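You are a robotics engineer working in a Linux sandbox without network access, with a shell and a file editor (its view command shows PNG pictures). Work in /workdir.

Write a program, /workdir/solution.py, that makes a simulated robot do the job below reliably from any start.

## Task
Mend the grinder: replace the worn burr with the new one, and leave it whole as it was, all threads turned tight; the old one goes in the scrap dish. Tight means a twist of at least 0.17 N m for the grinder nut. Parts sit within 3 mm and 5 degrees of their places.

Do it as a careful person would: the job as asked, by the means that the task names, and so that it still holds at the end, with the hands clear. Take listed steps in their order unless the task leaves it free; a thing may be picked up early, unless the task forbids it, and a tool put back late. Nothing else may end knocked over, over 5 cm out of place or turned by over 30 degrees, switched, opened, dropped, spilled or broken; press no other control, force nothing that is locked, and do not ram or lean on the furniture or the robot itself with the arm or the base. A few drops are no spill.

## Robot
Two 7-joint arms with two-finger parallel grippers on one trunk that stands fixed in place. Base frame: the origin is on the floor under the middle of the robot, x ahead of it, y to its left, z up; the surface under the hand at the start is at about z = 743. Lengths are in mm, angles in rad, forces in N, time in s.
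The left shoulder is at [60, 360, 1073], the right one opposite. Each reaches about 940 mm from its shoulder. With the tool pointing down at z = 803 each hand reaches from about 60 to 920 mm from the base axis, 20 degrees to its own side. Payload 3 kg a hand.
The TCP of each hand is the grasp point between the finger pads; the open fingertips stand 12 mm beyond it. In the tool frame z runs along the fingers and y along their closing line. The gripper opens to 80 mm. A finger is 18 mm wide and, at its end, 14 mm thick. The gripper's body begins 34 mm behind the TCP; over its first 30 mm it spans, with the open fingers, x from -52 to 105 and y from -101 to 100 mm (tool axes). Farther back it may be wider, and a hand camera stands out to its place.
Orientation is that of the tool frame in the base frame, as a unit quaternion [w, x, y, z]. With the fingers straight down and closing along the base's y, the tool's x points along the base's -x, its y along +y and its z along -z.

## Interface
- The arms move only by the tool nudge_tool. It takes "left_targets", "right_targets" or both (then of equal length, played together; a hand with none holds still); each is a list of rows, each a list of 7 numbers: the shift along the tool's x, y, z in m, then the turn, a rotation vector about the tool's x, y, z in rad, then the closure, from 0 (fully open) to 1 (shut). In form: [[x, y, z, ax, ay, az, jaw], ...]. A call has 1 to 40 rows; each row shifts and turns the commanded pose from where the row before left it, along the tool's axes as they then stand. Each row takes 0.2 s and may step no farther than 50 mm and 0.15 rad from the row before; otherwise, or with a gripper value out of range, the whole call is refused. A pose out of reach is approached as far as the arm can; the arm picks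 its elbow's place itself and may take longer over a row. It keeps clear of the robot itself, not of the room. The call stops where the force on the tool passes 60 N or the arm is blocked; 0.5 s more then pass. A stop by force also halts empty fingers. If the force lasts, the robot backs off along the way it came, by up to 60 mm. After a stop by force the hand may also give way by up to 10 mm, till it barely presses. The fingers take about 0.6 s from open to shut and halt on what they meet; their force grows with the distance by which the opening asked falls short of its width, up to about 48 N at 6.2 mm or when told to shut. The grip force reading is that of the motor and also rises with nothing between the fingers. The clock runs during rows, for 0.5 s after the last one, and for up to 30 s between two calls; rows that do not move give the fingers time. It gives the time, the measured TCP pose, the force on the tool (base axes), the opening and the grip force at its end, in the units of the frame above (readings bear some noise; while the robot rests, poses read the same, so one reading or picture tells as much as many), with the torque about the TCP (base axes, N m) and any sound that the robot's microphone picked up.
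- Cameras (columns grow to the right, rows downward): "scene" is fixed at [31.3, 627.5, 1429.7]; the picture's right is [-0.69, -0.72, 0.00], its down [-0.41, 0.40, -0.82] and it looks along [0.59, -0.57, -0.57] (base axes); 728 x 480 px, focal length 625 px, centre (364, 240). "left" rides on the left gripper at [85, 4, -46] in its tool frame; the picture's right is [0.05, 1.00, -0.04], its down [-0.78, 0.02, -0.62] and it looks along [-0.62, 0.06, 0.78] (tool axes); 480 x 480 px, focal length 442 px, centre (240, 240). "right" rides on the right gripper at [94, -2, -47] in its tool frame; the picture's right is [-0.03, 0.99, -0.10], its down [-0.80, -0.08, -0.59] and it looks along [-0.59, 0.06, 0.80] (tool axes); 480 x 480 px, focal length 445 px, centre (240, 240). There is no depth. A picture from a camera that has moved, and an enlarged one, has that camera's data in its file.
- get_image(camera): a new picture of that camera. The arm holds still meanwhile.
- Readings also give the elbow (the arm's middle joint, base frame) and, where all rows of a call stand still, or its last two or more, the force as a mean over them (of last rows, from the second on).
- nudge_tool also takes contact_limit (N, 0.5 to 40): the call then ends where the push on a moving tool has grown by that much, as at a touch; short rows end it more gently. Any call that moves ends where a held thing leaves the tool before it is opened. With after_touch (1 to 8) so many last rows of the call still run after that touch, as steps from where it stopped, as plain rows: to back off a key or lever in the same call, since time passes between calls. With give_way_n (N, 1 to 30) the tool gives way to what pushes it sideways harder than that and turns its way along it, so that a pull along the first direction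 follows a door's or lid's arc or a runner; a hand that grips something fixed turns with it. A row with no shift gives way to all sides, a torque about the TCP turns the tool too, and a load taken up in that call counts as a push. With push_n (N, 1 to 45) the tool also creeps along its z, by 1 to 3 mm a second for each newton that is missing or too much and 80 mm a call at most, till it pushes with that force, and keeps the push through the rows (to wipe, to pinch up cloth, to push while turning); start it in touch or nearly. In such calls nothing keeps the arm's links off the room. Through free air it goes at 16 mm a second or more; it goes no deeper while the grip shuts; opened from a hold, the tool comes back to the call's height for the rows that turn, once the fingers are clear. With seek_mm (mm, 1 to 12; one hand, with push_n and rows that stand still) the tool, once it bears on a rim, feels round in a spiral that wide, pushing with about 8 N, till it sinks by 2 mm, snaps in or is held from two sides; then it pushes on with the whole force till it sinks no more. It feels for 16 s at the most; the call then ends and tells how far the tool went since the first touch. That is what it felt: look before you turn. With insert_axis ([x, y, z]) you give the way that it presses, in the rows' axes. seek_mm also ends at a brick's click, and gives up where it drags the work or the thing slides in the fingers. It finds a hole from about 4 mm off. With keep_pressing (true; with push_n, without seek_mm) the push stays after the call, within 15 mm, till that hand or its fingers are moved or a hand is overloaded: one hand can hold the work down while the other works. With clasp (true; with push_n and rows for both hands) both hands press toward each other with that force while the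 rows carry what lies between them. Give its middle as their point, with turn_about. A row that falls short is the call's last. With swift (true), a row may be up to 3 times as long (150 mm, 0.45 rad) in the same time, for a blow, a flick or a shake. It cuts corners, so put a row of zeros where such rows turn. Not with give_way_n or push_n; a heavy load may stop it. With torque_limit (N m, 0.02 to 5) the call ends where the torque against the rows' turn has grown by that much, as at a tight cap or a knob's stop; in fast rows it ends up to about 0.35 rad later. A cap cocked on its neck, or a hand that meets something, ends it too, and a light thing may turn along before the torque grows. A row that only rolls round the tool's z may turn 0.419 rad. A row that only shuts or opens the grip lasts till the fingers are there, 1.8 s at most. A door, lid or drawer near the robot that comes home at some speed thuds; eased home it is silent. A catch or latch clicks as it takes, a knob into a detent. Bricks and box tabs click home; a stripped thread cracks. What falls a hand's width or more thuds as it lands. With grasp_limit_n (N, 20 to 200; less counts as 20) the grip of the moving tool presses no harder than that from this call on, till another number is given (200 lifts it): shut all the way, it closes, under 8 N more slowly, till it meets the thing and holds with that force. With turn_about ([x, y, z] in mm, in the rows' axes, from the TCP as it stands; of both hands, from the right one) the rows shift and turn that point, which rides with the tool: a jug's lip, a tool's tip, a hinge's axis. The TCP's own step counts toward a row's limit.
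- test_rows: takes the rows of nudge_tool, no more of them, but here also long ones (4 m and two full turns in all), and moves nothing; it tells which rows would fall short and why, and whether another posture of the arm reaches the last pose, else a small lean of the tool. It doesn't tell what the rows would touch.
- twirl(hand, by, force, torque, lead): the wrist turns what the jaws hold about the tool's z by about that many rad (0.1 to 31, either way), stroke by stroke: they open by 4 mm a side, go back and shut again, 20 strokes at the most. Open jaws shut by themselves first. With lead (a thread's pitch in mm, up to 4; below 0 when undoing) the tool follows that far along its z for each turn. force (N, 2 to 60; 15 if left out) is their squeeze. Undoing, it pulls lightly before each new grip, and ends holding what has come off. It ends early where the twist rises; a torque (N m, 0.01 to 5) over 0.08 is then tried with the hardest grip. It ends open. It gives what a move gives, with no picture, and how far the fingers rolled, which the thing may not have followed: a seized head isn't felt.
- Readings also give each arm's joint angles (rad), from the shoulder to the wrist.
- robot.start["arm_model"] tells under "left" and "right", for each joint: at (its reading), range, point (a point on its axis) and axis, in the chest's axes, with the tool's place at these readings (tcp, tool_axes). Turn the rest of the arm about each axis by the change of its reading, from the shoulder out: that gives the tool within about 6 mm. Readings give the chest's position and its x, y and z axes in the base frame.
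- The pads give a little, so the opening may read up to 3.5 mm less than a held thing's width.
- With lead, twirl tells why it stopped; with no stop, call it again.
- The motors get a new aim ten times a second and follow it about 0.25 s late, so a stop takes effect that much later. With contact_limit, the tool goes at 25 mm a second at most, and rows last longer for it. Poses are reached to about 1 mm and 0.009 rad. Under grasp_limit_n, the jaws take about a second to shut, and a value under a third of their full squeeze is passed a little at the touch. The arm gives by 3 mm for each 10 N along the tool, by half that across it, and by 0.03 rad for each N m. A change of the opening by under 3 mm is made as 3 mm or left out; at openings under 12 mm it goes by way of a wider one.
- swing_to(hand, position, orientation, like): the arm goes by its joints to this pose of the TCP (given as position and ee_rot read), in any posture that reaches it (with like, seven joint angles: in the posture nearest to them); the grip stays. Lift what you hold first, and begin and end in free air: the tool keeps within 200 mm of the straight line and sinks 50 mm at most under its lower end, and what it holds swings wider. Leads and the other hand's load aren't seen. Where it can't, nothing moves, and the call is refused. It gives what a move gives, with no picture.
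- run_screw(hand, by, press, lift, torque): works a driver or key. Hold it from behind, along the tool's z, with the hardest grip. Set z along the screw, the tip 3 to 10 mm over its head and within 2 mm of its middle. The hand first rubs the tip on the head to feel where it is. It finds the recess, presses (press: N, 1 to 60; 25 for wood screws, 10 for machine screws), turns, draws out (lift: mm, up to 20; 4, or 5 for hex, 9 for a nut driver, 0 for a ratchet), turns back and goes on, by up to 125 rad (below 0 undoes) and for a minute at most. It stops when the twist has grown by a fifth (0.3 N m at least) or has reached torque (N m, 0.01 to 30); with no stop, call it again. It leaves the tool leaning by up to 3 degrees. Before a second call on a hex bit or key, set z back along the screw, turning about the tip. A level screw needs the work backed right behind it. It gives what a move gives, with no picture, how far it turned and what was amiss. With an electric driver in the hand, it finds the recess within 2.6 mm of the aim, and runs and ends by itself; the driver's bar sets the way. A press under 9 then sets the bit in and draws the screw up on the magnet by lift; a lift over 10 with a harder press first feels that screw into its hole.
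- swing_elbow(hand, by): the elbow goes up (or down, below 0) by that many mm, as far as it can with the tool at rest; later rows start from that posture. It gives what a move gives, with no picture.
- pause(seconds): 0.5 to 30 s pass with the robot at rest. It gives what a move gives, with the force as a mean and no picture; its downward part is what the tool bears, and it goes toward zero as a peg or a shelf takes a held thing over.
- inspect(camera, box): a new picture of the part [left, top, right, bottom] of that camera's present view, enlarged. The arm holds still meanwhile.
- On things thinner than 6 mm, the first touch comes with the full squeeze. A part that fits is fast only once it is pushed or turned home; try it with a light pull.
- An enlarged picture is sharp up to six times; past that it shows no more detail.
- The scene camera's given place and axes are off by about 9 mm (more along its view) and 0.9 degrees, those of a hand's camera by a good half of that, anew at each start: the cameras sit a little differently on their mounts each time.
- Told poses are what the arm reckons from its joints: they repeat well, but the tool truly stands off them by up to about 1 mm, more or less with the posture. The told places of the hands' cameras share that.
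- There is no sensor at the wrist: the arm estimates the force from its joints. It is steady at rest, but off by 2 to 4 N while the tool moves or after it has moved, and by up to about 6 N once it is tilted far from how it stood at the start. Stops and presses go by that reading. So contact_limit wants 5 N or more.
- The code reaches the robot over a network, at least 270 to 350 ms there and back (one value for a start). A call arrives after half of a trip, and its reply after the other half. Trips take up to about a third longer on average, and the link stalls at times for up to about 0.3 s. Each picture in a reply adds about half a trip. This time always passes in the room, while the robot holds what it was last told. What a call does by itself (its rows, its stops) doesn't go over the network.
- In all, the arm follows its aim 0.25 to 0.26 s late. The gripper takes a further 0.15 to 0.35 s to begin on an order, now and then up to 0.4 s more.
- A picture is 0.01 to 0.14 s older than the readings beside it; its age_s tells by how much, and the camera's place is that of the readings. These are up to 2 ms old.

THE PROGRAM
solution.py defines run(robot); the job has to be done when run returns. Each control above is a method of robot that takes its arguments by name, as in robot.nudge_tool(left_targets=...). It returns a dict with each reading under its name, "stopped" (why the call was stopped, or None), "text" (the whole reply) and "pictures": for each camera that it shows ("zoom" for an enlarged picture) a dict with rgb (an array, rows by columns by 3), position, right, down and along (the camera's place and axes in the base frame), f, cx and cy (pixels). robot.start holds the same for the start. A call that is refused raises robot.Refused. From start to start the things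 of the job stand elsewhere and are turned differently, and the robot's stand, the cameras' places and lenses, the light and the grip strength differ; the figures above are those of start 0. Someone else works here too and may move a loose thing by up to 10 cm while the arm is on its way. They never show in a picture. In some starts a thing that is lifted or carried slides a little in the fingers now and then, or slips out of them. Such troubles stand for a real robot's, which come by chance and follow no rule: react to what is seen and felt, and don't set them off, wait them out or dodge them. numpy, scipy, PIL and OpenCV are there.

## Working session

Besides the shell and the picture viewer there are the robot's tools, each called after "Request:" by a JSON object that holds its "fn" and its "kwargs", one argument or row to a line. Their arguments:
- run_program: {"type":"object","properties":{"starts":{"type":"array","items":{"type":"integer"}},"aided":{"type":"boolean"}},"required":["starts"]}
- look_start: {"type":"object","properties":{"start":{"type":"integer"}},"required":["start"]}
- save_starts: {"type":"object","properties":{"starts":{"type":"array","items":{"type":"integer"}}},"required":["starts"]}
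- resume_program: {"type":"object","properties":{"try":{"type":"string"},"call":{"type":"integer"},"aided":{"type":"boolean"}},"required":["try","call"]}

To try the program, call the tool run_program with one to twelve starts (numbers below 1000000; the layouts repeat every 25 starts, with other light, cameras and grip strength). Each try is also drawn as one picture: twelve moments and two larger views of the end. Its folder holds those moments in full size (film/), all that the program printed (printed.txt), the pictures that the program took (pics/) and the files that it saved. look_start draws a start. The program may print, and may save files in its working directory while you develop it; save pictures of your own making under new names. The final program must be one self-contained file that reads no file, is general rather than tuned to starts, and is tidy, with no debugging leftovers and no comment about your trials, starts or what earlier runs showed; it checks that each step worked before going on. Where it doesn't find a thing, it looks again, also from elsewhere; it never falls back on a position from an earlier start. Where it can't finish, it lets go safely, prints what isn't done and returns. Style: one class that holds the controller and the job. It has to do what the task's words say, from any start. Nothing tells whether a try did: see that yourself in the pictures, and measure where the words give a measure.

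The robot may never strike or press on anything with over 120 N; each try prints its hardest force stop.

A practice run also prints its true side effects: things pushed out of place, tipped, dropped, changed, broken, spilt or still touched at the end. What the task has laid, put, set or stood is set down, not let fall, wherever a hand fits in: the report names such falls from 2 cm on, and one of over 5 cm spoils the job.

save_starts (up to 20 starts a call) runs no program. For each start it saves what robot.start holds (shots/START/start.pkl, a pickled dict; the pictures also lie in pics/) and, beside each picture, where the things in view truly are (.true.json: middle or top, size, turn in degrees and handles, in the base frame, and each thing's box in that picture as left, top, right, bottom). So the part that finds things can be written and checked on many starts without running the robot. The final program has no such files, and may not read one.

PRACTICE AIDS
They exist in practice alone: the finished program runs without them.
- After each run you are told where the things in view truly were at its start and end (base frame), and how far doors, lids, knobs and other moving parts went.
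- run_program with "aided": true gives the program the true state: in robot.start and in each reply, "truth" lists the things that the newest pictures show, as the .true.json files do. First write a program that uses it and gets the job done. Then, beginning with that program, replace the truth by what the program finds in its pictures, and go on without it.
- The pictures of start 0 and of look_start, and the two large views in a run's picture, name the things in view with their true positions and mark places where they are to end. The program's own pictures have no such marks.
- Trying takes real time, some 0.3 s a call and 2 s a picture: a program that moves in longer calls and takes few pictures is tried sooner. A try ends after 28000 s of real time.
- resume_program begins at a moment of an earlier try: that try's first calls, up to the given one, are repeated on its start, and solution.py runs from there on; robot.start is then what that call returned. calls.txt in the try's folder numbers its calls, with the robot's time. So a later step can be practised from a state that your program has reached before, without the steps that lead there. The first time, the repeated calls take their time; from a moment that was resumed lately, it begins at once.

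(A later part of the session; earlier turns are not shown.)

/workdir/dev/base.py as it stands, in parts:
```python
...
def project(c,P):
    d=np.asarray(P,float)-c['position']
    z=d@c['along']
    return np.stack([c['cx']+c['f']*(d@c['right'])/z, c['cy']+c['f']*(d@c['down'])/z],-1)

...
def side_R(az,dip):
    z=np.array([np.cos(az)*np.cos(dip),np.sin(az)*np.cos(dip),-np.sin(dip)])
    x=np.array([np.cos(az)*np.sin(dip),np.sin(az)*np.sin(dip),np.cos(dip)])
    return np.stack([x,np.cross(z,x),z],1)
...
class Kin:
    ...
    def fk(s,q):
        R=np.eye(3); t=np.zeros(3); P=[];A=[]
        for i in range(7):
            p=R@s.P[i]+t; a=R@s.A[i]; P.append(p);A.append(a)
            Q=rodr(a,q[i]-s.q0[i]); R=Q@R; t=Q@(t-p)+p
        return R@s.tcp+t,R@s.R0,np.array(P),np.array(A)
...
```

```bash
cd /workdir; cut -c1-200 runs/019_start12/printed.txt | grep -v "stops so far" | head -24
```

```text
[760.8] nudge right pos [510.1, 28.6, 909.9] q [-0.003, -0.297, 0.955, 0.003] F [0.5, -0.3, 1.5] T [0.0, -0.02, -0.17] open 32.0 0.0 J [ 0.3  0.4  0.5  2.  -0.2  0.8  0.3] 
back z 909.7 F [-1.1, -1.0, 1.4] T [0.17, -0.06, -0.14] J7 -2.492 foot [511.0, 33.0, 818.0] 57.0 nut 898.0 rel 20.0 None []
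[765.1] move right pos [510.2, 33.8, 915.1] q [-0.001, 0.974, 0.228, -0.005] F [-1.1, -1.5, 0.3] T [0.16, -0.26, -0.2] open 32.0 0.0 J [-0.2  0.6  1.   2.  -0.6  0.9 -2.5] 
[766.7] move right pos [511.2, 33.1, 905.9] q [-0.001, 0.974, 0.228, -0.005] F [-0.3, -0.6, 1.1] T [0.03, -0.14, -0.09] open 32.0 0.1 J [-0.2  0.6  1.   2.  -0.6  0.9 -2.5] 
[768.1] grip right pos [511.3, 32.9, 905.8] q [-0.002, 0.974, 0.228, -0.005] F [0.6, -1.2, 1.0] T [-0.01, -0.07, -0.12] open 22.4 58.6 J [-0.2  0.6  1.   2.  -0.6  0.9 -2.5] 
shut z 905.8 F [0.5, -1.5, 0.9] T [-0.01, -0.09, -0.12] J7 -2.473 foot [511.0, 33.0, 818.0] 57.0 nut 898.0 rel 21.0 None []
press 35 z 905.8 F [-4.1, -6.8, 34.9] T [-0.24, -0.13, -0.14] J7 -2.468 foot [512.0, 33.0, 818.0] 56.0 nut 898.0 rel 20.0 None []
  turn z 905.6 F [-5.0, -6.6, 34.8] T [-0.07, -0.31, -0.07] J7 -2.251 foot [512.0, 33.0, 818.0] 56.0 nut 898.0 rel 33.0 None []
  turn z 905.5 F [-5.3, -6.8, 34.2] T [-0.06, -0.21, -0.1] J7 -2.035 foot [512.0, 33.0, 818.0] 56.0 nut 898.0 rel 47.0 None []
  turn z 905.4 F [-7.0, -7.1, 37.9] T [-0.12, 0.04, -0.04] J7 -1.82 foot [512.0, 34.0, 818.0] 56.0 nut 898.0 rel 61.0 None []
  turn z 905.2 F [-5.8, -5.8, 34.1] T [-0.02, -0.14, -0.11] J7 -1.599 foot [512.0, 34.0, 818.0] 56.0 nut 897.0 rel 75.0 None []
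  turn z 905.2 F [-7.1, -6.2, 33.5] T [-0.07, -0.26, -0.12] J7 -1.388 foot [512.0, 34.0, 818.0] 56.0 nut 897.0 rel 89.0 None []
  turn z 905.1 F [-6.9, -4.5, 36.1] T [-0.21, -0.01, -0.09] J7 -1.166 foot [512.0, 34.0, 818.0] 56.0 nut 897.0 rel 103.0 None []
  turn z 904.9 F [-7.2, -5.3, 34.6] T [-0.14, -0.3, -0.15] J7 -0.949 foot [512.0, 34.0, 818.0] 56.0 nut 897.0 rel 117.0 None []
  turn z 904.9 F [-8.2, -5.6, 35.1] T [-0.1, -0.09, -0.08] J7 -0.731 foot [512.0, 34.0, 818.0] 56.0 nut 897.0 rel 131.0 None []
  turn z 904.9 F [-6.6, -5.1, 36.1] T [0.04, 0.02, -0.05] J7 -0.511 foot [512.0, 34.0, 818.0] 56.0 nut 897.0 rel 145.0 None []
  turn z 904.8 F [-5.4, -5.5, 34.7] T [0.06, -0.19, -0.09] J7 -0.291 foot [512.0, 34.0, 818.0] 56.0 nut 897.0 rel 159.0 None []
  turn z 904.7 F [-4.2, -4.9, 34.8] T [-0.07, -0.08, -0.06] J7 -0.068 foot [512.0, 34.0, 818.0] 56.0 nut 897.0 rel 173.0 None []
  turn z 904.6 F [-5.7, -6.7, 36.7] T [0.16, -0.19, -0.07] J7 0.159 foot [512.0, 35.0, 818.0] 56.0 nut 897.0 rel 187.0 None []
  turn z 904.4 F [-3.5, -4.0, 34.1] T [-0.1, 0.02, -0.05] J7 0.382 foot [512.0, 35.0, 818.0] 56.0 nut 897.0 rel 201.0 None []
  turn z 904.3 F [-5.0, -5.4, 34.8] T [-0.01, -0.15, -0.08] J7 0.602 foot [512.0, 35.0, 818.0] 55.0 nut 897.0 rel 214.0 None []
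ease z 904.3 F [1.2, 0.3, 4.4] T [0.22, -0.17, -0.16] J7 0.593 foot [512.0, 34.0, 818.0] 55.0 nut 897.0 rel 214.0 None []
[817.3] grip right pos [510.8, 33.2, 902.8] q [-0.002, -0.122, 0.993, -0.001] F [0.1, -1.0, 1.2] T [0.18, 0.03, -0.16] open 32.3 0.1 J [ 0.4  0.4  0.3  2.  -0.2  0.8  0.6] 
open z 902.8 F [0.0, -0.7, 1.2] T [0.15, 0.01, -0.15] J7 0.597 foot [512.0, 34.0, 818.0] 55.0 nut 897.0 rel 214.0 None []
```

```bash
cd /workdir
python3 - <<'E'
import json,glob,pickle,numpy as np
for s in range(25):
    T={}
    for f in glob.glob(f'shots/{s}/**/*.true.json',recursive=True):
        d=json.load(open(f))
        d=d if isinstance(d,list) else d.get('things',d)
        for t in d: T[t['name']]=t
    st=pickle.load(open(f'shots/{s}/start.pkl','rb'))
    g=np.array(T['grinder foot']['centre'][:2])
    pol=lambda n:(lambda d:(int(np.hypot(*d)),int(np.degrees(np.arctan2(d[1],d[0])))))(np.array(T[n]['centre'][:2])-g) if n in T else None
    print(s,g,'dL',int(np.hypot(*(g-[60,360]))),'dR',int(np.hypot(*(g-[60,-360]))),'scrap',pol('scrap dish'),'spares',pol('spares dish'),'L',np.round(st['left_position']),'R',np.round(st['right_position']))
print(st['arm_model']['left'])
E
```

```text
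0 [401.  61.] dL 453 dR 541 scrap (164, 25) spares (158, 94) L [ 570.  357. 1127.] R [ 662. -118. 1120.]
1 [500. -80.] dL 622 dR 521 scrap (213, 28) spares (127, 79) L [ 505.  196. 1118.] R [ 443. -283. 1112.]
2 [ 584. -170.] dL 745 dR 557 scrap (146, 86) spares None L [ 632.  124. 1148.] R [ 397. -347. 1128.]
3 [ 531. -129.] dL 678 dR 524 scrap None spares None L [ 654.  192. 1173.] R [ 448. -323. 1113.]
4 [585. -84.] dL 687 dR 593 scrap (175, 54) spares None L [ 668.  174. 1103.] R [ 524. -278. 1138.]
5 [433.  46.] dL 487 dR 551 scrap (154, 16) spares (114, 98) L [ 590.  288. 1098.] R [ 577. -152. 1124.]
6 [764. -15.] dL 797 dR 783 scrap (150, -173) spares (311, 172) L [ 650.  200. 1125.] R [ 633. -212. 1078.]
7 [477.  57.] dL 515 dR 589 scrap (148, 75) spares None L [ 438.  296. 1132.] R [ 540. -183. 1151.]
8 [435. -60.] dL 563 dR 480 scrap (208, 61) spares None L [ 636.  207. 1178.] R [ 568. -212. 1133.]
9 [658. -89.] dL 747 dR 656 scrap None spares (152, 125) L [ 622.  240. 1132.] R [ 616. -272. 1107.]
10 [501.  32.] dL 549 dR 590 scrap (199, 73) spares (126, 127) L [ 496.  334. 1065.] R [ 504. -105. 1098.]
11 [ 514. -139.] dL 674 dR 504 scrap None spares None L [ 482.   54. 1188.] R [ 420. -356. 1186.]
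12 [513.  28.] dL 561 dR 596 scrap (115, 86) spares (174, 161) L [ 509.  311. 1079.] R [ 665. -145. 1111.]
13 [ 347. -161.] dL 594 dR 349 scrap None spares (155, 80) L [ 334.   33. 1172.] R [ 457. -384. 1182.]
14 [713. -97.] dL 797 dR 703 scrap (231, 93) spares (182, 157) L [ 480.  193. 1071.] R [ 577. -299. 1050.]
15 [579.  74.] dL 592 dR 676 scrap None spares (114, 168) L [ 491.  308. 1105.] R [ 542. -172. 1125.]
16 [714.  -8.] dL 750 dR 742 scrap None spares (195, 173) L [ 476.  274. 1101.] R [ 576. -165. 1079.]
17 [ 554. -223.] dL 764 dR 512 scrap (165, 84) spares (279, 117) L [ 596.   30. 1062.] R [ 490. -496. 1084.]
18 [505. -95.] dL 636 dR 517 scrap (161, 75) spares None L [ 600.  238. 1136.] R [ 538. -309. 1148.]
19 [ 533. -114.] dL 669 dR 533 scrap None spares (238, 106) L [ 602.  208. 1134.] R [ 475. -336. 1136.]
20 [587. -62.] dL 675 dR 605 scrap (211, 63) spares (217, 143) L [ 613.  225. 1110.] R [ 627. -214. 1167.]
21 [598. -31.] dL 665 dR 630 scrap (130, -29) spares None L [ 513.  193. 1223.] R [ 515. -205. 1137.]
22 [560.  25.] dL 601 dR 631 scrap (180, 40) spares (186, 101) L [ 520.  317. 1064.] R [ 490. -197. 1151.]
23 [458. -43.] dL 566 dR 508 scrap (201, 30) spares (154, 104) L [ 604.  233. 1138.] R [ 522. -178. 1164.]
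24 [534. -74.] dL 642 dR 553 scrap (189, 56) spares (142, 133) L [ 508.  177. 1120.] R [ 571. -254. 1094.]
{'at': [0.25063, -0.22724, 0.12793, 2.19336, 0.03124, 1.17478, 0.36373], 'range': [[-2.86234, 2.86234], [-1.72788, 1.72788], [-2.86234, 2.86234], [0.10472, 3.03687], [-2.86234, 2.86234], [-0.57596, 3.12414], [-3.64774, 2.07694]], 'point': [[60.0, 360.0, 0.0], [60.0, 360.0, 0.0], [-9.0, 377.6, 307.9], [65.7, 347.7, 326.3], [425.6, 208.2, 253.9], [425.6, 208.2, 253.9], [507.8, 176.9, 146.8]], 'axis': [[0.0, 0.0, -1.0], [0.2479, 0.9688, 0.0], [0.2182, -0.0558, -0.9743], [0.3663, 0.9301, 0.0287], [-0.8621, 0.3276, 0.3867], [0.3551, 0.9348, -0.0001], [0.001, -0.0002, 1.0]], 'slides': [False, False, False, False, False, False, False], 'tcp': [507.7, 177.0, 46.8], 'tool_axes': [[-1.0, -0.0006, 0.001], [-0.0006, 1.0, 0.0002], [-0.001, 0.0002, -1.0]]}
```

```bash
cd /workdir; cat > dev/k1.py <<'E'
import sys; sys.path.insert(0,'dev')
from base import *
import glob
def best(K,p,R,seeds):
    out=-1;bq=None
    for q in seeds:
        q=np.array(q,float); mid=K.lim.mean(1); half=(K.lim[:,1]-K.lim[:,0])/2
        for i in range(45):
            t,Rt,P,A=K.fk(q)
            e=np.r_[(p-t)/300,Rot.from_matrix(R@Rt.T).as_rotvec()]
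            J=np.r_[np.cross(A,t-P).T/300,A.T]; Ji=J.T@np.linalg.inv(J@J.T+1e-3*np.eye(6))
            g=-((q-mid)/half)**5*0.4*(i<38)
            dq=Ji@e+g-Ji@(J@g)
            q=np.clip(q+dq*min(1,0.4/np.abs(dq).max()),K.lim[:,0],K.lim[:,1])
        if np.abs(e).max()<5e-3:
            m=np.minimum(q-K.lim[:,0],K.lim[:,1]-q).min()
            if m>out: out=m;bq=q
    return out,bq
rows=[]
for s in range(25):
    st=pickle.load(open(f'shots/{s}/start.pkl','rb'))
    c=st['pictures']['right']; c={k:np.array(v) for k,v in c.items()}
    rows.append(int(project(c,np.array(st['right_position']))[1]))
print('tcp row',rows)
st=pickle.load(open('shots/0/start.pkl','rb'))
for h,sg in (('right',1),('left',-1)):
    K=Kin(st,h)
    seeds=[np.array([-0.1,0.6,0.3,2.0,1.6,0.8,0.3])*[sg,1,sg,1,sg,1,sg]]
    for g in ((401,61),(347,-161),(554,-223),(579,74),(764,-15)):
        for dip,z in (((3,72),(22,36),(46,25)) if h=='right' else ((3,72),)):
            print(h,g,dip,' '.join(f"{az*sg}:{best(K,np.array([*g,740+z]),side_R(np.radians(az*sg),np.radians(dip)),seeds)[0]:.1f}" for az in range(20,200,20)))
E
python3 dev/k1.py
```

```text
tcp row [471, 514, 461, 481, 468, 483, 552, 430, 443, 502, 447, 516, 450, 420, 457, 517, 477, 511, 460, 471, 518, 476, 543, 516, 502]
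right (401, 61) 3 20:0.1 40:0.2 60:0.4 80:0.7 100:0.8 120:0.9 140:0.8 160:0.7 180:0.5
right (401, 61) 22 20:-1.0 40:-1.0 60:0.0 80:0.6 100:0.8 120:0.9 140:0.9 160:0.8 180:0.7
right (401, 61) 46 20:0.1 40:0.1 60:0.2 80:0.6 100:0.8 120:0.9 140:1.0 160:1.0 180:0.9
right (347, -161) 3 20:0.1 40:0.2 60:0.2 80:0.3 100:0.5 120:0.6 140:0.8 160:0.9 180:0.9
right (347, -161) 22 20:0.1 40:0.2 60:0.2 80:0.3 100:0.4 120:0.5 140:0.7 160:0.8 180:1.0
right (347, -161) 46 20:-1.0 40:-1.0 60:0.3 80:0.3 100:0.3 120:0.4 140:0.5 160:0.6 180:0.7
right (554, -223) 3 20:0.4 40:0.6 60:0.7 80:0.8 100:0.9 120:0.8 140:0.6 160:0.5 180:-1.0
right (554, -223) 22 20:-1.0 40:0.4 60:0.7 80:0.8 100:1.0 120:0.9 140:0.8 160:0.7 180:0.6
right (554, -223) 46 20:0.1 40:0.4 60:0.7 80:0.8 100:0.9 120:1.0 140:1.0 160:0.9 180:0.9
right (579, 74) 3 20:0.0 40:0.2 60:0.5 80:0.7 100:0.7 120:0.6 140:0.3 160:-1.0 180:-1.0
right (579, 74) 22 20:-1.0 40:-1.0 60:0.3 80:0.8 100:0.8 120:0.7 140:0.5 160:-1.0 180:-1.0
right (579, 74) 46 20:0.4 40:0.4 60:0.7 80:0.9 100:0.9 120:0.8 140:0.7 160:0.5 180:-1.0
right (764, -15) 3 20:0.0 40:0.4 60:0.5 80:0.5 100:0.3 120:-1.0 140:-1.0 160:-1.0 180:-1.0
right (764, -15) 22 20:-1.0 40:0.2 60:0.6 80:0.6 100:0.4 120:-1.0 140:-1.0 160:-1.0 180:-1.0
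right (764, -15) 46 20:0.2 40:0.6 60:0.7 80:0.6 100:0.5 120:-1.0 140:-1.0 160:-1.0 180:-1.0
left (401, 61) 3 -20:0.4 -40:0.3 -60:0.2 -80:0.1 -100:-1.0 -120:0.8 -140:0.9 -160:0.8 -180:0.7
left (347, -161) 3 -20:0.8 -40:0.4 -60:0.1 -80:0.0 -100:0.0 -120:0.9 -140:0.8 -160:0.7 -180:0.4
left (554, -223) 3 -20:0.6 -40:0.3 -60:-1.0 -80:-1.0 -100:-1.0 -120:0.5 -140:-1.0 -160:-1.0 -180:-1.0
left (579, 74) 3 -20:0.3 -40:0.1 -60:0.0 -80:-1.0 -100:-1.0 -120:-1.0 -140:0.5 -160:-1.0 -180:-1.0
left (764, -15) 3 -20:0.3 -40:-1.0 -60:-1.0 -80:-1.0 -100:-1.0 -120:-1.0 -140:-1.0 -160:-1.0 -180:-1.0
```

```bash
cd /workdir; sed -i 's/\*\[sg,1,sg,1,sg,1,sg\]//; s/for h,sg in (("right",1),("left",-1))//' dev/k1.py; sed -i "s/for h,sg in (('right',1),('left',-1))/print(st['arm_model']['right']['axis'],st['arm_model']['right']['range'])\nfor h,sg in (('left',-1),)/" dev/k1.py; python3 dev/k1.py; grep -n "test_rows" -A3 dev/t*.py | head -20; grep -h -i "rows" runs/00[4-9]*/printed.txt | cut -c1-400 | head
```

```text
tcp row [471, 514, 461, 481, 468, 483, 552, 430, 443, 502, 447, 516, 450, 420, 457, 517, 477, 511, 460, 471, 518, 476, 543, 516, 502]
[[0.0, 0.0, 1.0], [-0.2921, 0.9564, 0.0], [0.2705, 0.0826, 0.9592], [-0.3817, 0.9239, 0.0281], [0.886, 0.3743, -0.2738], [-0.3892, 0.9211, -0.0001], [0.0007, 0.0002, -1.0]] [[-2.86234, 2.86234], [-1.72788, 1.72788], [-2.86234, 2.86234], [0.10472, 3.03687], [-2.86234, 2.86234], [-0.57596, 3.12414], [-3.64774, 2.07694]]
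left (401, 61) 3 -20:0.2 -40:0.4 -60:0.4 -80:0.5 -100:0.6 -120:0.8 -140:0.9 -160:0.8 -180:0.7
left (347, -161) 3 -20:0.0 -40:0.1 -60:0.2 -80:0.5 -100:0.8 -120:0.8 -140:0.8 -160:0.6 -180:0.4
left (554, -223) 3 -20:-1.0 -40:0.0 -60:0.3 -80:0.5 -100:0.6 -120:0.5 -140:-1.0 -160:-1.0 -180:-1.0
left (579, 74) 3 -20:0.1 -40:0.4 -60:0.8 -80:0.9 -100:0.8 -120:0.7 -140:0.5 -160:-1.0 -180:-1.0
left (764, -15) 3 -20:0.0 -40:0.4 -60:0.5 -80:0.5 -100:0.2 -120:-1.0 -140:-1.0 -160:-1.0 -180:-1.0
```

```bash
cd /workdir; mkdir -p data; cat > dev/m1.py <<'E'
import numpy as np, cv2, json, pickle, time
from scipy.spatial.transform import Rotation

DEG = np.pi / 180
UP = np.array([0., 0., 1.])
ROW_TIME = 0.2

def rotation(vector):
    return Rotation.from_rotvec(vector).as_matrix()

def tool_axes(heading, dip):
    c, s = np.cos(heading), np.sin(heading)
    return np.array([[c * np.sin(dip), s, c * np.cos(dip)],
                     [s * np.sin(dip), -c, s * np.cos(dip)],
                     [np.cos(dip), 0., -np.sin(dip)]])

def pose(point, heading, dip=90 * DEG):
    return np.array([*point, heading, dip], float)

def shifted(p, shift):
    return p + np.r_[shift, 0, 0]

class M:
    def __init__(self, robot):
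        self.robot = robot
        self.state = robot.start
        self.jaw = {h: float(np.clip(1-robot.start[h+'_opening']/80,0,1)) for h in ('left','right')}
        self.aim = {h: self.measured(h) for h in self.jaw}
        pic = robot.start['pictures']['right']
        p, R = self.measured('right')
        self.eye_at = R.T @ (np.array(pic['position']) - p)
        self.eye_axes = R.T @ np.array([pic['right'], pic['down'], pic['along']]).T
        self.log = []

    def measured(self, hand):
        w, x, y, z = self.state[hand + '_ee_rot']
        return np.array(self.state[hand + '_position'], float), Rotation.from_quat([x, y, z, w]).as_matrix()

    def bearing(self, hand, point):
        d = np.asarray(point)[:2] - self.robot.start['arm_model'][hand]['point'][0][:2]
        return np.arctan2(d[1], d[0])

    def here(self, hand):
        p, R = self.aim[hand]
        q = self.state[hand + '_joint angles']
        guess = self.bearing(hand, p) + (1 if hand == 'right' else -1) * (np.pi - q[6] - 0.8 * q[4])
        heading = np.arctan2(R[0, 1], -R[1, 1])
        heading += 2 * np.pi * np.round((guess - heading) / (2 * np.pi))
        return pose(p, heading, np.arctan2(-R[2, 2], R[2, 0]))

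    def rows(self, hand, path, step, turn):
        p, R = self.aim[hand]
        last, rows = self.here(hand), []
        for goal in path:
            d = goal - last
            n = int(max(1, np.ceil(np.linalg.norm(d[:3]) / step), np.ceil(np.hypot(d[3], d[4]) / turn)))
            for i in range(1, n + 1):
                q = last + d * i / n
                axes = tool_axes(*q[3:])
                rows.append([*(R.T @ (q[:3] - p) / 1000), *Rotation.from_matrix(R.T @ axes).as_rotvec(), self.jaw[hand]])
                p, R = q[:3], axes
            last = goal
        return [[float(v) for v in row] for row in rows]

    def show(self, h, tag):
        r=self.state
        print(f"[{r['time_s']:.1f}] {tag} {h[0]}",np.round(self.measured(h)[0],1),np.round(self.here(h)[3:]/DEG),'F',r[h+'_ft_force'],'Tz',r[h+'_ft_torque'][2],'op',r[h+'_opening'],r[h+'_grasp_force'],'J',np.round(r[h+'_joint angles'],1),'STOP '+r['stopped'][:110] if r['stopped'] else '')
        extra=[l for l in r['text'].split('\n') if not l.startswith(('left_','right_','time_s','chest')) and l!=r['stopped']]
        if extra: print('     ',extra)

    def nudge(self, hand, rows, **options):
        self.state = self.robot.nudge_tool(**{hand + '_targets': rows}, **options)
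        p, R = self.aim[hand]
        for row in rows:
            p, R = p + R @ row[:3] * 1000, R @ rotation(row[3:6])
        now, axes = self.measured(hand)
        lag = Rotation.from_matrix(R.T @ axes).as_rotvec()
        if self.state['stopped'] or np.linalg.norm(now - p) > 15 or np.linalg.norm(lag) > 0.1:
            p, R = now, axes
        self.aim[hand] = p, R
        self.show(hand, f'nudge err {np.round(now-p,1)}')
        return self.state['stopped']

    def go(self, hand, *path, speed=200, **options):
        rows = self.rows(hand, path, speed * ROW_TIME, 0.12)
        for i in range(0, len(rows), 40):
            if self.nudge(hand, rows[i:i + 40], **options):
                break
        return self.state['stopped']

    def grip(self, hand, opening, **options):
        self.jaw[hand] = float(np.clip(1 - opening / 80, 0, 1))
        self.nudge(hand, [[0.] * 6 + [self.jaw[hand]]], **options)
        return self.state[hand + '_opening']

    def view_pose(self, target, distance, heading, dip):
        R = tool_axes(heading, dip)
        return pose(target - R @ (distance * self.eye_axes[:, 2] + self.eye_at), heading, dip)

    def snap(self, tag, cam='right', box=None):
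        r = self.robot.get_image(camera=cam) if box is None else self.robot.inspect(camera=cam, box=box)
        pic = list(r['pictures'].values())[0]
        T = {t['name']: t for t in r.get('truth', [])}
        self.T.update(T)
        pic = dict(pic); pic['rgb'] = cv2.imencode('.png', pic['rgb'][..., ::-1])[1]
        self.log.append(dict(tag=tag, cam=cam, pic=pic, truth=dict(self.T), fresh=list(T), state={k: v for k, v in self.state.items() if k not in ('pictures', 'truth')}))
        return T
E
cat > dev/p2.py <<'E'
def job(m):
    robot=m.robot; R='right'; L='left'
    m.T={t['name']:t for t in robot.start['truth']}
    m.go(L,pose([420,420,1130],-180*DEG))
    for tx,ty,dip in ((700,-330,75),(430,-330,60),(430,40,65),(700,40,82)):
        t=np.array([tx,ty,743.]); m.go(R,m.view_pose(t,480,m.bearing(R,t)+np.pi,dip*DEG)); m.snap('survey')
    f=m.T['grinder foot']; Z=f['foot_top_z'][0]; s=f['size'][2]/161; G=np.array([*f['centre'][:2],Z]); b=m.bearing(R,G)
    print('G',G,s)
    m.go(R,m.view_pose(G+UP*90,330,b+np.pi,88*DEG)); m.snap('far')
    for az in (360,270,180,110):
        m.go(R,pose(G+UP*235,b+az*DEG)); m.snap('top')
    m.go(R,m.view_pose(G+UP*95,260,b+65*DEG,25*DEG)); m.snap('side')
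    m.go(R,m.view_pose(G+UP*90,240,b+65*DEG,0*DEG)); m.snap('side'); m.snap('sidezoom',box=[140,60,340,260])
    # holder
    azl=m.bearing(L,G)-58*DEG; back=-np.array([np.cos(azl),np.sin(azl),0]); hold=pose(G+UP*72+back*1,azl,3*DEG)
    mid=azl+2*np.pi
    m.go(R,shifted(m.here(R),UP*120),pose(G+UP*260,mid))
    path=[shifted(hold,back*80+UP*150),shifted(hold,back*80+UP*10)]
    t=robot.test_rows(left_targets=m.rows(L,path+[hold],1000,0.5)); print({k:v for k,v in t.items() if k not in('truth',)})
    m.go(L,*path); m.snap('leftview',L); m.go(L,hold,speed=50,contact_limit=10); m.grip(L,0)
    m.go(L,shifted(hold,-UP*4),speed=10)
    m.jaw[R]=1-33/80; m.go(R,pose(G+UP*225,mid)); m.snap('held')
    G[:2]=m.T['grinder nut']['centre'][:2]
    z=m.T['grinder nut']['centre'][2]-Z+8
    m.go(R,pose(G+UP*z,mid),speed=50,contact_limit=10)
    for d in (1,-1):
        t=robot.test_rows(right_targets=[[0,0,0,0,0,0.1*d,m.jaw[R]]]*20); print(t['text'])
    m.snap('both','scene')
    W=0.7; op=m.jaw[R]
    m.nudge(R,[[0,0,0,0,0,W/2,op]]*2)
    rise=1.05*s*2*W/(2*np.pi)/1000
    turn=[[0.]*6+[1.]]+[[0,0,-rise/4,0,0,-W/2,1.]]*4
    ret=[[0.]*6+[op]]+[[0,0,0,0,0,W/2,op]]*4
    m.nudge(R,turn[:1]); m.nudge(R,[[0,0,0,0,0,-0.05,1.]]*2);m.nudge(R,[[0,0,0,0,0,-0.05,1.]]*2); m.nudge(R,[[0,0,0,0,0,-(2*W-0.2)/4,1.]]*4+ret)
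    def rep():
        T=m.snap('nut'); print('   TRUE',[(n[-4:],m.T[n]['centre'],m.T[n]['yaw']) for n in ('grinder foot','grinder barrel','grinder nut')],'LF',m.state['left_ft_force'])
    rep()
    for k in range(4):
        m.nudge(R,(turn+ret)*4)
    rep()
    for k in range(30):
        m.nudge(R,([[0,0,0.003,0,0,0,1.]]+ret if k else [])+turn+[[0,0,-0.003,0,0,0,1.]])
        if m.measured(R)[0][2]>m.aim[R][0][2]-1.2:
            m.nudge(R,[[0,0,-0.002,0,0,0,1.]]*2)
            if m.measured(R)[0][2]>m.aim[R][0][2]-1.5: break
            m.nudge(R,[[0,0,0.002,0,0,0,1.]]*2)
    print('strokes',17+k+1)
    m.go(R,pose(G+UP*215,mid),speed=60); rep()
    m.go(L,hold,speed=20); m.grip(L,80); m.go(L,path[1],speed=100); m.go(L,shifted(hold,back*130+UP*130)); m.snap('leftview',L); m.snap('leftzoom',L,box=[140,60,340,260]); m.go(L,pose([420,420,1130],-180*DEG))
    def park(P,z,az,dip=90*DEG,op=80):
        h=m.here(R); m.go(R,pose([*P[:2],h[2]],az,dip),pose(P+UP*(z+22),az,dip),speed=100); m.snap('inhand'); m.go(R,pose(P+UP*(z-5),az,dip),speed=15,contact_limit=7); m.grip(R,op)
    az=b+np.pi
    N=G+[60,-330,0]; H=G+[160,-330,0]; B=G+[0,-170,0]
    if G[0]>600: N=G+[-60,-330,0]; H=G+[-160,-330,0]
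    park(N,16,az,op=35); m.go(R,pose(N+UP*70,az)); m.snap('parked nut'); m.go(R,pose(N+UP*230,az)); m.snap('parked nut far')
    m.jaw[R]=0.; m.go(R,pose(G+UP*225,az)); m.snap('no nut'); G[:2]=m.T['grinder head']['centre'][:2]
    m.go(R,pose(G+UP*(131*s+2),az),speed=50,contact_limit=10); m.grip(R,0); m.go(R,pose(G+UP*205,az),speed=50); m.snap('inhand')
    park(H,24,az); m.go(R,pose(H+UP*95,az)); m.snap('parked head'); m.go(R,pose(H+UP*230,az)); m.snap('parked far')
    m.go(R,pose(G+UP*225,az)); m.snap('no head'); G[:2]=m.T['grinder barrel']['centre'][:2]
    azs=b+60*DEG; back=-np.array([np.cos(azs),np.sin(azs),0]); g=pose(G+UP*68*s+back,azs,12*DEG)
    m.go(R,shifted(g,back*90+UP*180),shifted(g,back*90+UP*25)); m.snap('barrel side')
    m.go(R,g,speed=50,contact_limit=10); m.grip(R,0); m.snap('inhand'); m.go(R,shifted(g,UP*160),speed=80); m.snap('inhand')
    park(B,47*s,azs,12*DEG); m.go(R,shifted(m.here(R),back*70+UP*40)); m.snap('parked barrel'); m.go(R,shifted(m.here(R),UP*150)); m.snap('parked far')
    m.go(R,pose(G+UP*230,az)); m.snap('no barrel')
    m.go(R,m.view_pose(G+UP*40,330,az,88*DEG)); m.snap('far')
    for n in ('burr','scrap dish'):
        P=np.array([*m.T[n]['centre'][:2],Z]); m.go(R,pose(P+UP*215,m.bearing(R,P)+np.pi)); m.snap('dish')
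    for t in (G+[0,-250,0],G):
        m.go(R,m.view_pose(t,420,m.bearing(R,t)+np.pi,78*DEG)); m.snap('survey2')
def run(robot):
    m=M(robot); t0=time.time()
    try: job(m)
    finally:
        print('real',time.time()-t0)
        pickle.dump(dict(log=m.log,start={k:v for k,v in robot.start.items() if k!='pictures'},eye=(m.eye_at,m.eye_axes)),open('log.pkl','wb'))
E
cat dev/m1.py dev/p2.py > solution.py; python3 -c "import solution"
```

```text
(no output)
```

Request:
{"fn": "run_program", "kwargs": {
  "starts": [0,6,13,17],
  "aided": true
}}

```text
start 0: the program ran to its end; ended at 303 s after 137 calls; force stops 0; side effects: none; picture: runs/020_start0/film.png
truly, at the start (base frame, mm): grinder foot middle [401.0, 61.0, 821.0], turned -144.0 degrees; burr middle [390.0, 204.0, 756.0], turned -31.0 degrees; grinder barrel middle [401.0, 61.0, 810.0], turned -144.0 degrees; grinder head middle [401.0, 61.0, 870.0], turned -144.0 degrees; grinder nut middle [401.0, 62.0, 899.0], turned -78.0 degrees; mill scrap top [549.0, 132.0, 747.0], turned -172.0 degrees; box leaflet middle [923.0, -259.0, 880.0], turned -80.0 degrees; scrap dish middle [549.0, 132.0, 749.0], turned -172.0 degrees; spares dish middle [388.0, 219.0, 749.0], turned -82.0 degrees; grinder leaflet middle [848.0, 169.0, 880.0], turned -80.0 degrees
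truly, at the end (base frame, mm): grinder foot middle [401.0, 59.0, 821.0], turned -144.0 degrees; burr middle [390.0, 204.0, 756.0], turned -31.0 degrees; grinder barrel middle [400.0, -108.0, 789.0], turned -144.0 degrees; grinder head middle [562.0, -270.0, 763.0], turned -144.0 degrees; grinder nut middle [563.0, -270.0, 792.0], turned -79.0 degrees; worn burr middle [400.0, 60.0, 772.0], turned -144.0 degrees; mill scrap top [549.0, 132.0, 747.0], turned -172.0 degrees; scrap dish middle [549.0, 132.0, 749.0], turned -172.0 degrees; spares dish middle [388.0, 219.0, 749.0], turned -82.0 degrees
z 0.71 op 53.0 48.1 J [0.2 0.6 0.  2.4 1.3 1.4 0.2] 
      ["right joints allow a turn about the tool's z of: [1.745, -3.84]"]
[278.1] nudge err [0. 0. 0.] r [ 401.1 -108.6  788.9] [111.  12.] F [1.7, 4.1, 0.0] Tz 0.8 op 53.0 48.0 J [0.2 0.6 0.  2.3 1.4 1.4 0.2] STOP stopped in row 9 (right hand): the force on the tool changed by as much as was asked; the commanded pose now l
      ["right joints allow a turn about the tool's z of: [1.92, -3.84]"]
[279.6] nudge err [ 0.  -0.1  0. ] r [ 401.1 -108.7  788.9] [111.  12.] F [1.8, 3.9, -0.5] Tz 0.78 op 80.1 0.0 J [0.2 0.6 0.  2.3 1.4 1.4 0.2] 
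      ["right joints allow a turn about the tool's z of: [1.92, -3.84]"]
[280.9] nudge err [-0.5 -1.2 -0.4] r [ 425.7 -175.2  828.5] [111.  12.] F [1.8, 3.5, -2.3] Tz 0.68 op 80.1 0.0 J [ 0.1  0.5 -0.1  2.3  1.2  1.5  0.2] 
      ["right joints allow a turn about the tool's z of: [1.745, -3.84]"]
[283.1] nudge err [-0.4 -0.9  0.5] r [ 425.8 -174.9  979.4] [111.  12.] F [1.5, 2.8, -1.0] Tz 0.61 op 80.1 0.0 J [ 0.1  0.1 -0.1  2.5  1.1  1.6  0.5] 
      ["right joints allow a turn about the tool's z of: [1.571, -4.014]"]
[288.6] nudge err [-0.7 -1.   0. ] r [399.3  59.  973. ] [231.  90.] F [-0.3, -1.8, -1.5] Tz 0.04 op 80.1 0.1 J [ 0.6  0.1  0.3  2.2 -0.   0.8  0. ] 
      ["right joints allow a turn about the tool's z of: [1.92, -3.665]"]
[290.7] nudge err [-0.9 -1.3 -0.1] r [ 354.2  -25.2 1004.5] [231.  88.] F [-0.7, -0.7, -2.2] Tz -0.04 op 80.1 0.1 J [ 0.6 -0.2  0.3  2.5  0.1  0.9 -0.1] 
      ["right joints allow a turn about the tool's z of: [2.269, -3.665]"]
[294.0] nudge err [-0.2 -1.5  0.6] r [389.8 202.5 958.6] [240.  90.] F [-2.2, -1.4, -0.9] Tz 0.0 op 80.1 0.1 J [ 0.7  0.4  0.3  1.8 -0.2  0.9  0.1] 
      ["right joints allow a turn about the tool's z of: [2.094, -4.189]"]
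[296.3] nudge err [-0.2 -2.   0.3] r [548.8 130.  958.3] [225.  90.] F [-1.1, 0.5, -0.2] Tz 0.13 op 80.1 0.0 J [ 0.6  0.6  0.2  1.6 -0.1  1.   0.1] 
      ["right joints allow a turn about the tool's z of: [2.094, -4.014]"]
[299.9] nudge err [-0.8 -2.  -0.2] r [ 328.3 -253.7 1058.9] [207.  78.] F [-0.5, 0.5, -1.0] Tz 0.15 op 80.1 0.0 J [ 0.3 -0.7  0.   2.7  0.   1.3 -0.1] 
      ["right joints allow a turn about the tool's z of: [3.142, -4.538]"]
[302.5] nudge err [-0.6 -1.7  0.6] r [ 360.4  -27.2 1059.7] [231.  78.] F [-0.8, -1.7, -0.7] Tz -0.01 op 80.1 0.1 J [ 0.5 -0.2  0.3  2.2  0.   1.3 -0.1] 
      ["right joints allow a turn about the tool's z of: [2.094, -3.491]"]
real 512.0592272281647

start 6: the program crashed; ended at 131 s after 51 calls; force stops 0; side effects: mill barrel is still touched; picture: runs/020_start6/film.png
truly, at the start (base frame, mm): grinder foot middle [764.0, -15.0, 821.0], turned -74.0 degrees; burr middle [457.0, 2.0, 757.0], turned 104.0 degrees; grinder barrel middle [764.0, -15.0, 809.0], turned -74.0 degrees; grinder head middle [764.0, -15.0, 869.0], turned -74.0 degrees; grinder nut middle [764.0, -15.0, 897.0], turned -74.0 degrees; mill scrap top [615.0, -33.0, 748.0], turned -75.0 degrees; scrap dish middle [615.0, -33.0, 750.0], turned -75.0 degrees; grinder leaflet middle [946.0, -40.0, 881.0], turned -89.0 degrees; spares dish middle [455.0, 27.0, 750.0], turned -130.0 degrees
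truly, at the end (base frame, mm): grinder foot middle [764.0, -15.0, 821.0], turned -73.0 degrees; burr middle [457.0, 2.0, 757.0], turned 104.0 degrees; grinder barrel middle [764.0, -15.0, 809.0], turned -73.0 degrees; grinder head middle [764.0, -15.0, 869.0], turned -73.0 degrees; grinder nut middle [764.0, -15.0, 897.0], turned -73.0 degrees; scrap dish middle [615.0, -33.0, 750.0], turned -75.0 degrees; grinder leaflet middle [946.0, -40.0, 881.0], turned -89.0 degrees; spares dish middle [455.0, 27.0, 750.0], turned -130.0 degrees; box leaflet middle [950.0, -475.0, 881.0], turned -89.0 degrees
bout the tool's z of: [0.0, -5.76]"]
[95.8] nudge err [-0.3 -0.8  0.3] r [ 763.4 -157.6  980.6] [107.  17.] F [0.8, 1.9, -2.0] Tz 0.1 op 33.0 0.0 J [-0.3  1.5  1.2  0.5  0.1  1.8  2.1] 
      ["right joints allow a turn about the tool's z of: [0.0, -5.76]"]
[110.0] nudge err [-0.  -2.1  0.2] r [ 764.1 -159.7  980.7] [107.  17.] F [0.1, 2.7, -2.3] Tz 0.1 op 33.0 0.0 J [-0.3  1.5  1.2  0.4  0.1  1.8  2.1] 
      ["right joints allow a turn about the tool's z of: [0.0, -0.175]"]
[125.7] nudge err [-1.6 -2.1  0.4] r [ 762.9 -160.5  981.1] [107.  17.] F [-0.2, 3.6, -1.4] Tz 0.09 op 33.0 0.0 J [-0.2  1.5  1.1  0.5  0.2  1.8  2.1] 
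      ["right joints allow a turn about the tool's z of: [0.0, 0.0]"]
   TRUE [('foot', [764.0, -15.0, 821.0], -74.0), ('rrel', [764.0, -15.0, 809.0], -74.0), (' nut', [764.0, -15.0, 897.0], -74.0)] LF [-1.2, 2.3, 3.8]
[129.2] nudge err [-1.3 -2.2  1.2] r [ 764.7 -163.4  982.7] [129.  17.] F [0.5, 3.1, -3.3] Tz 0.28 op 0.0 47.3 J [-0.2  1.6  1.3  0.4 -0.   1.9  0.7] 
      ["right joints allow a turn about the tool's z of: [0.0, 0.0]"]
[130.2] nudge err [-2.9  1.1  0. ] r [ 764.9 -163.5  982.4] [129.  17.] F [0.4, 1.8, -3.5] Tz 0.18 op 0.0 47.8 J [-0.2  1.6  1.3  0.4 -0.   1.9  0.7] 
      ['right hand out of reach, approached as far as the arm can: row 1 (row 1: the arm is stretched; short by 4.0 mm and 0.0 rad)', "right joints allow a turn about the tool's z of: [1.396, -4.363]"]
strokes 18
real 264.81877613067627
Traceback (most recent call last):
  File "solution.py", line 179, in run
    try: job(m)
         ~~~^^^
  File "solution.py", line 155, in job
    m.go(R,pose(G+UP*215,mid),speed=60); rep()
    ~~~~^^^^^^^^^^^^^^^^^^^^^^^^^^^^^^^
  File "solution.py", line 87, in go
    if self.nudge(hand, rows[i:i + 40], **options):
       ~~~~~~~~~~^^^^^^^^^^^^^^^^^^^^^^^^^^^^^^^^^
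  File "solution.py", line 72, in nudge
    self.state = self.robot.nudge_tool(**{hand + '_targets': rows}, **options)
                 ~~~~~~~~~~~~~~~~~~~~~^^^^^^^^^^^^^^^^^^^^^^^^^^^^^^^^^^^^^^^^
Refused: row 1 steps farther than a row can; nothing moved

start 13: the program ran to its end; ended at 282 s after 128 calls; force stops 0; side effects: none; picture: runs/020_start13/film.png
truly, at the start (base frame, mm): grinder foot middle [347.0, -161.0, 828.0], turned -85.0 degrees; burr middle [385.0, 0.0, 761.0], turned 37.0 degrees; grinder barrel middle [347.0, -161.0, 816.0], turned -85.0 degrees; grinder head middle [347.0, -161.0, 877.0], turned -85.0 degrees; grinder nut middle [347.0, -161.0, 906.0], turned -85.0 degrees; mill scrap top [520.0, -149.0, 752.0], turned -133.0 degrees; spares dish middle [372.0, -8.0, 754.0], turned -98.0 degrees
truly, at the end (base frame, mm): grinder foot middle [358.0, -168.0, 828.0], turned -86.0 degrees; burr middle [385.0, 0.0, 761.0], turned 37.0 degrees; grinder barrel middle [347.0, -329.0, 795.0], turned -84.0 degrees; grinder head middle [507.0, -495.0, 769.0], turned -85.0 degrees; grinder nut middle [507.0, -494.0, 798.0], turned 30.0 degrees; worn burr middle [359.0, -168.0, 778.0], turned -86.0 degrees; mill scrap top [520.0, -149.0, 752.0], turned -133.0 degrees; spares dish middle [372.0, -8.0, 754.0], turned -98.0 degrees; scrap dish middle [520.0, -149.0, 754.0], turned -133.0 degrees
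5 -0.5  2.6  1.1  1.6 -0. ] 
      ["right joints allow a turn about the tool's z of: [2.094, -3.665]"]
[257.8] nudge err [0. 0. 0.] r [ 346.9 -330.   793.7] [95. 12.] F [-0.4, 0.5, 4.1] Tz -0.01 op 55.7 51.6 J [ 0.   0.6 -0.5  2.5  1.2  1.6 -0.1] STOP stopped in row 9 (right hand): the force on the tool changed by as much as was asked; the commanded pose now l
      ["right joints allow a turn about the tool's z of: [2.094, -3.665]"]
[259.0] nudge err [-0.9 -0.1 -0.1] r [ 346.  -330.1  793.6] [95. 12.] F [-0.3, -0.7, 4.5] Tz -0.03 op 79.7 0.1 J [ 0.   0.6 -0.5  2.5  1.2  1.6 -0.1] 
      ["right joints allow a turn about the tool's z of: [2.094, -3.665]"]
[260.6] nudge err [-0.9 -0.4  0.4] r [ 351.8 -400.2  834.1] [95. 12.] F [-0.2, -0.1, 3.0] Tz -0.15 op 79.7 0.1 J [-0.   0.5 -0.6  2.5  1.   1.7  0. ] 
      ["right joints allow a turn about the tool's z of: [2.269, -3.665]"]
[262.6] nudge err [-1.2 -0.2 -0.3] r [ 351.5 -400.   983.4] [95. 12.] F [-2.2, 0.9, 3.5] Tz -0.42 op 79.7 0.1 J [ 0.   0.  -0.7  2.6  0.8  1.8  0.4] 
      ["right joints allow a turn about the tool's z of: [1.571, -4.014]"]
[268.1] nudge err [-0.5  0.2 -0.4] r [ 358.5 -166.8  977.6] [215.  90.] F [0.6, -0.2, 0.6] Tz 0.25 op 79.7 0.0 J [ 0.6 -0.5 -0.1  2.8 -0.   0.8 -0. ] 
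      ["right joints allow a turn about the tool's z of: [2.967, -4.363]"]
[270.0] nudge err [-0.6 -0.1 -1.5] r [ 263.2 -224.4 1003.7] [215.  88.] F [0.7, 2.2, 1.1] Tz 0.18 op 79.7 0.1 J [ 0.6 -1.  -0.   3.  -0.   1.1  0. ] 
      ["right joints allow a turn about the tool's z of: [2.967, -4.538]"]
[272.6] nudge err [-1.7  0.2 -0.8] r [3.833e+02 2.000e-01 9.622e+02] [228.  90.] F [-1.1, 1.2, 1.6] Tz 0.06 op 79.7 0.1 J [ 0.7 -0.   0.1  2.4 -0.   0.8  0. ] 
      ["right joints allow a turn about the tool's z of: [1.92, -3.491]"]
[275.1] nudge err [-1.1 -0.1  0. ] r [ 518.9 -149.1  963. ] [205.  90.] F [0.9, 0.4, 1.5] Tz 0.08 op 79.7 0.0 J [ 0.5  0.  -0.1  2.3  0.   0.8 -0. ] 
      ["right joints allow a turn about the tool's z of: [1.92, -3.491]"]
[278.3] nudge err [-1.4  0.9 -0.7] r [ 249.4 -387.3 1061. ] [169.  78.] F [-0.6, -0.2, 1.4] Tz 0.13 op 79.7 0.1 J [ 0.2 -1.1 -0.3  2.9 -0.2  1.6  0.3] 
      ["right joints allow a turn about the tool's z of: [2.967, -4.189]"]
[281.0] nudge err [-1.5  0.8 -0.2] r [ 259.3 -220.  1061.5] [213.  78.] F [-0.2, 1.2, 0.7] Tz 0.26 op 79.7 0.0 J [ 0.6 -0.9 -0.   2.8 -0.   1.4  0.1] 
      ["right joints allow a turn about the tool's z of: [3.142, -4.712]"]
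real 453.480749130249

start 17: the program ran to its end; ended at 267 s after 119 calls; force stops 0; side effects: none; picture: runs/020_start17/film.png
truly, at the start (base frame, mm): grinder foot middle [554.0, -223.0, 826.0], turned -75.0 degrees; burr middle [412.0, 19.0, 762.0], turned 17.0 degrees; grinder barrel middle [554.0, -223.0, 814.0], turned -75.0 degrees; grinder head middle [554.0, -223.0, 873.0], turned -75.0 degrees; grinder nut middle [554.0, -223.0, 902.0], turned 167.0 degrees; mill scrap top [570.0, -58.0, 753.0], turned -129.0 degrees; scrap dish middle [570.0, -58.0, 755.0], turned -129.0 degrees; spares dish middle [426.0, 26.0, 755.0], turned -118.0 degrees; grinder leaflet middle [924.0, -146.0, 886.0], turned -94.0 degrees
truly, at the end (base frame, mm): grinder foot middle [555.0, -224.0, 826.0], turned -75.0 degrees; burr middle [412.0, 19.0, 762.0], turned 17.0 degrees; grinder barrel middle [554.0, -392.0, 795.0], turned -75.0 degrees; grinder head middle [715.0, -554.0, 769.0], turned -75.0 degrees; grinder nut middle [715.0, -553.0, 797.0], turned 41.0 degrees; worn burr middle [556.0, -224.0, 778.0], turned -75.0 degrees; mill scrap top [570.0, -58.0, 753.0], turned -129.0 degrees; scrap dish middle [570.0, -58.0, 755.0], turned -129.0 degrees; spares dish middle [426.0, 26.0, 755.0], turned -118.0 degrees
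0 47.7 J [-0.4  0.7 -0.1  2.1  1.3  1.5  0.3] 
      ["right joints allow a turn about the tool's z of: [1.745, -4.014]"]
[241.8] nudge err [0. 0. 0.] r [ 553.9 -393.5  794.2] [76. 12.] F [2.7, -1.0, -1.4] Tz 0.44 op 53.0 48.0 J [-0.4  0.7 -0.1  2.1  1.3  1.5  0.3] STOP stopped in row 9 (right hand): the force on the tool changed by as much as was asked; the commanded pose now l
      ["right joints allow a turn about the tool's z of: [1.745, -4.014]"]
[243.2] nudge err [0.  0.1 0. ] r [ 553.9 -393.4  794.2] [76. 12.] F [2.8, -0.8, -1.7] Tz 0.45 op 80.0 0.0 J [-0.4  0.7 -0.1  2.1  1.3  1.5  0.3] 
      ["right joints allow a turn about the tool's z of: [1.745, -4.014]"]
[244.6] nudge err [-0.6  0.1  0.3] r [ 535.8 -461.2  834.5] [76. 12.] F [2.8, 1.4, -2.7] Tz 0.35 op 80.0 0.1 J [-0.5  0.6 -0.2  2.1  1.2  1.6  0.4] 
      ["right joints allow a turn about the tool's z of: [1.745, -4.014]"]
[246.7] nudge err [-0.6  0.6 -0.2] r [ 535.8 -460.7  984. ] [76. 12.] F [2.2, -0.6, -2.8] Tz 0.31 op 80.0 0.0 J [-0.4  0.3 -0.2  2.2  1.2  1.7  0.6] 
      ["right joints allow a turn about the tool's z of: [1.396, -4.189]"]
[252.2] nudge err [-0.2  0.9  0.3] r [ 556.8 -223.1  979.3] [196.  90.] F [1.3, -1.7, 0.3] Tz 0.09 op 80.0 0.2 J [ 0.1  0.   0.2  2.3 -0.   0.8  0. ] 
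      ["right joints allow a turn about the tool's z of: [1.92, -3.491]"]
[254.1] nudge err [-0.9  0.7 -1.7] r [ 464.8 -223.2 1022.9] [196.  88.] F [1.8, -0.1, -0.4] Tz 0.11 op 80.0 0.0 J [ 0.1 -0.3  0.2  2.5  0.1  0.9  0. ] 
      ["right joints allow a turn about the tool's z of: [2.793, -3.84]"]
[256.8] nudge err [-0.5  0.9 -1.6] r [411.5  19.9 962.4] [227.  90.] F [0.6, -1.1, -1.2] Tz 0.12 op 80.0 0.1 J [ 0.4  0.1  0.4  2.3 -0.   0.8  0. ] 
      ["right joints allow a turn about the tool's z of: [1.92, -3.665]"]
[259.2] nudge err [ 0.1 -0.2 -0.1] r [570.1 -58.2 963.9] [211.  90.] F [1.4, -1.0, 0.8] Tz 0.03 op 80.0 0.1 J [ 0.3  0.3  0.3  2.  -0.1  0.9  0.1] 
      ["right joints allow a turn about the tool's z of: [2.094, -4.189]"]
[263.4] nudge err [-1.6  0.9 -1.2] r [ 485.8 -426.2 1078.8] [167.  78.] F [1.4, -0.3, -0.5] Tz 0.02 op 80.0 0.0 J [-0.1 -0.2 -0.1  2.3  0.   1.3  0.1] 
      ["right joints allow a turn about the tool's z of: [2.094, -3.84]"]
[266.1] nudge err [-1.   1.9 -0.8] r [ 472.5 -213.6 1079.2] [195.  78.] F [0.1, -1.9, -0.5] Tz -0.12 op 80.0 0.0 J [ 0.1 -0.2  0.2  2.3  0.   1.3  0. ] 
      ["right joints allow a turn about the tool's z of: [2.094, -3.665]"]
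real 409.49449634552
```

```bash
cd /workdir; ls runs | tail -5
```

```text
019_start12
020_start0
020_start13
020_start17
020_start6
```

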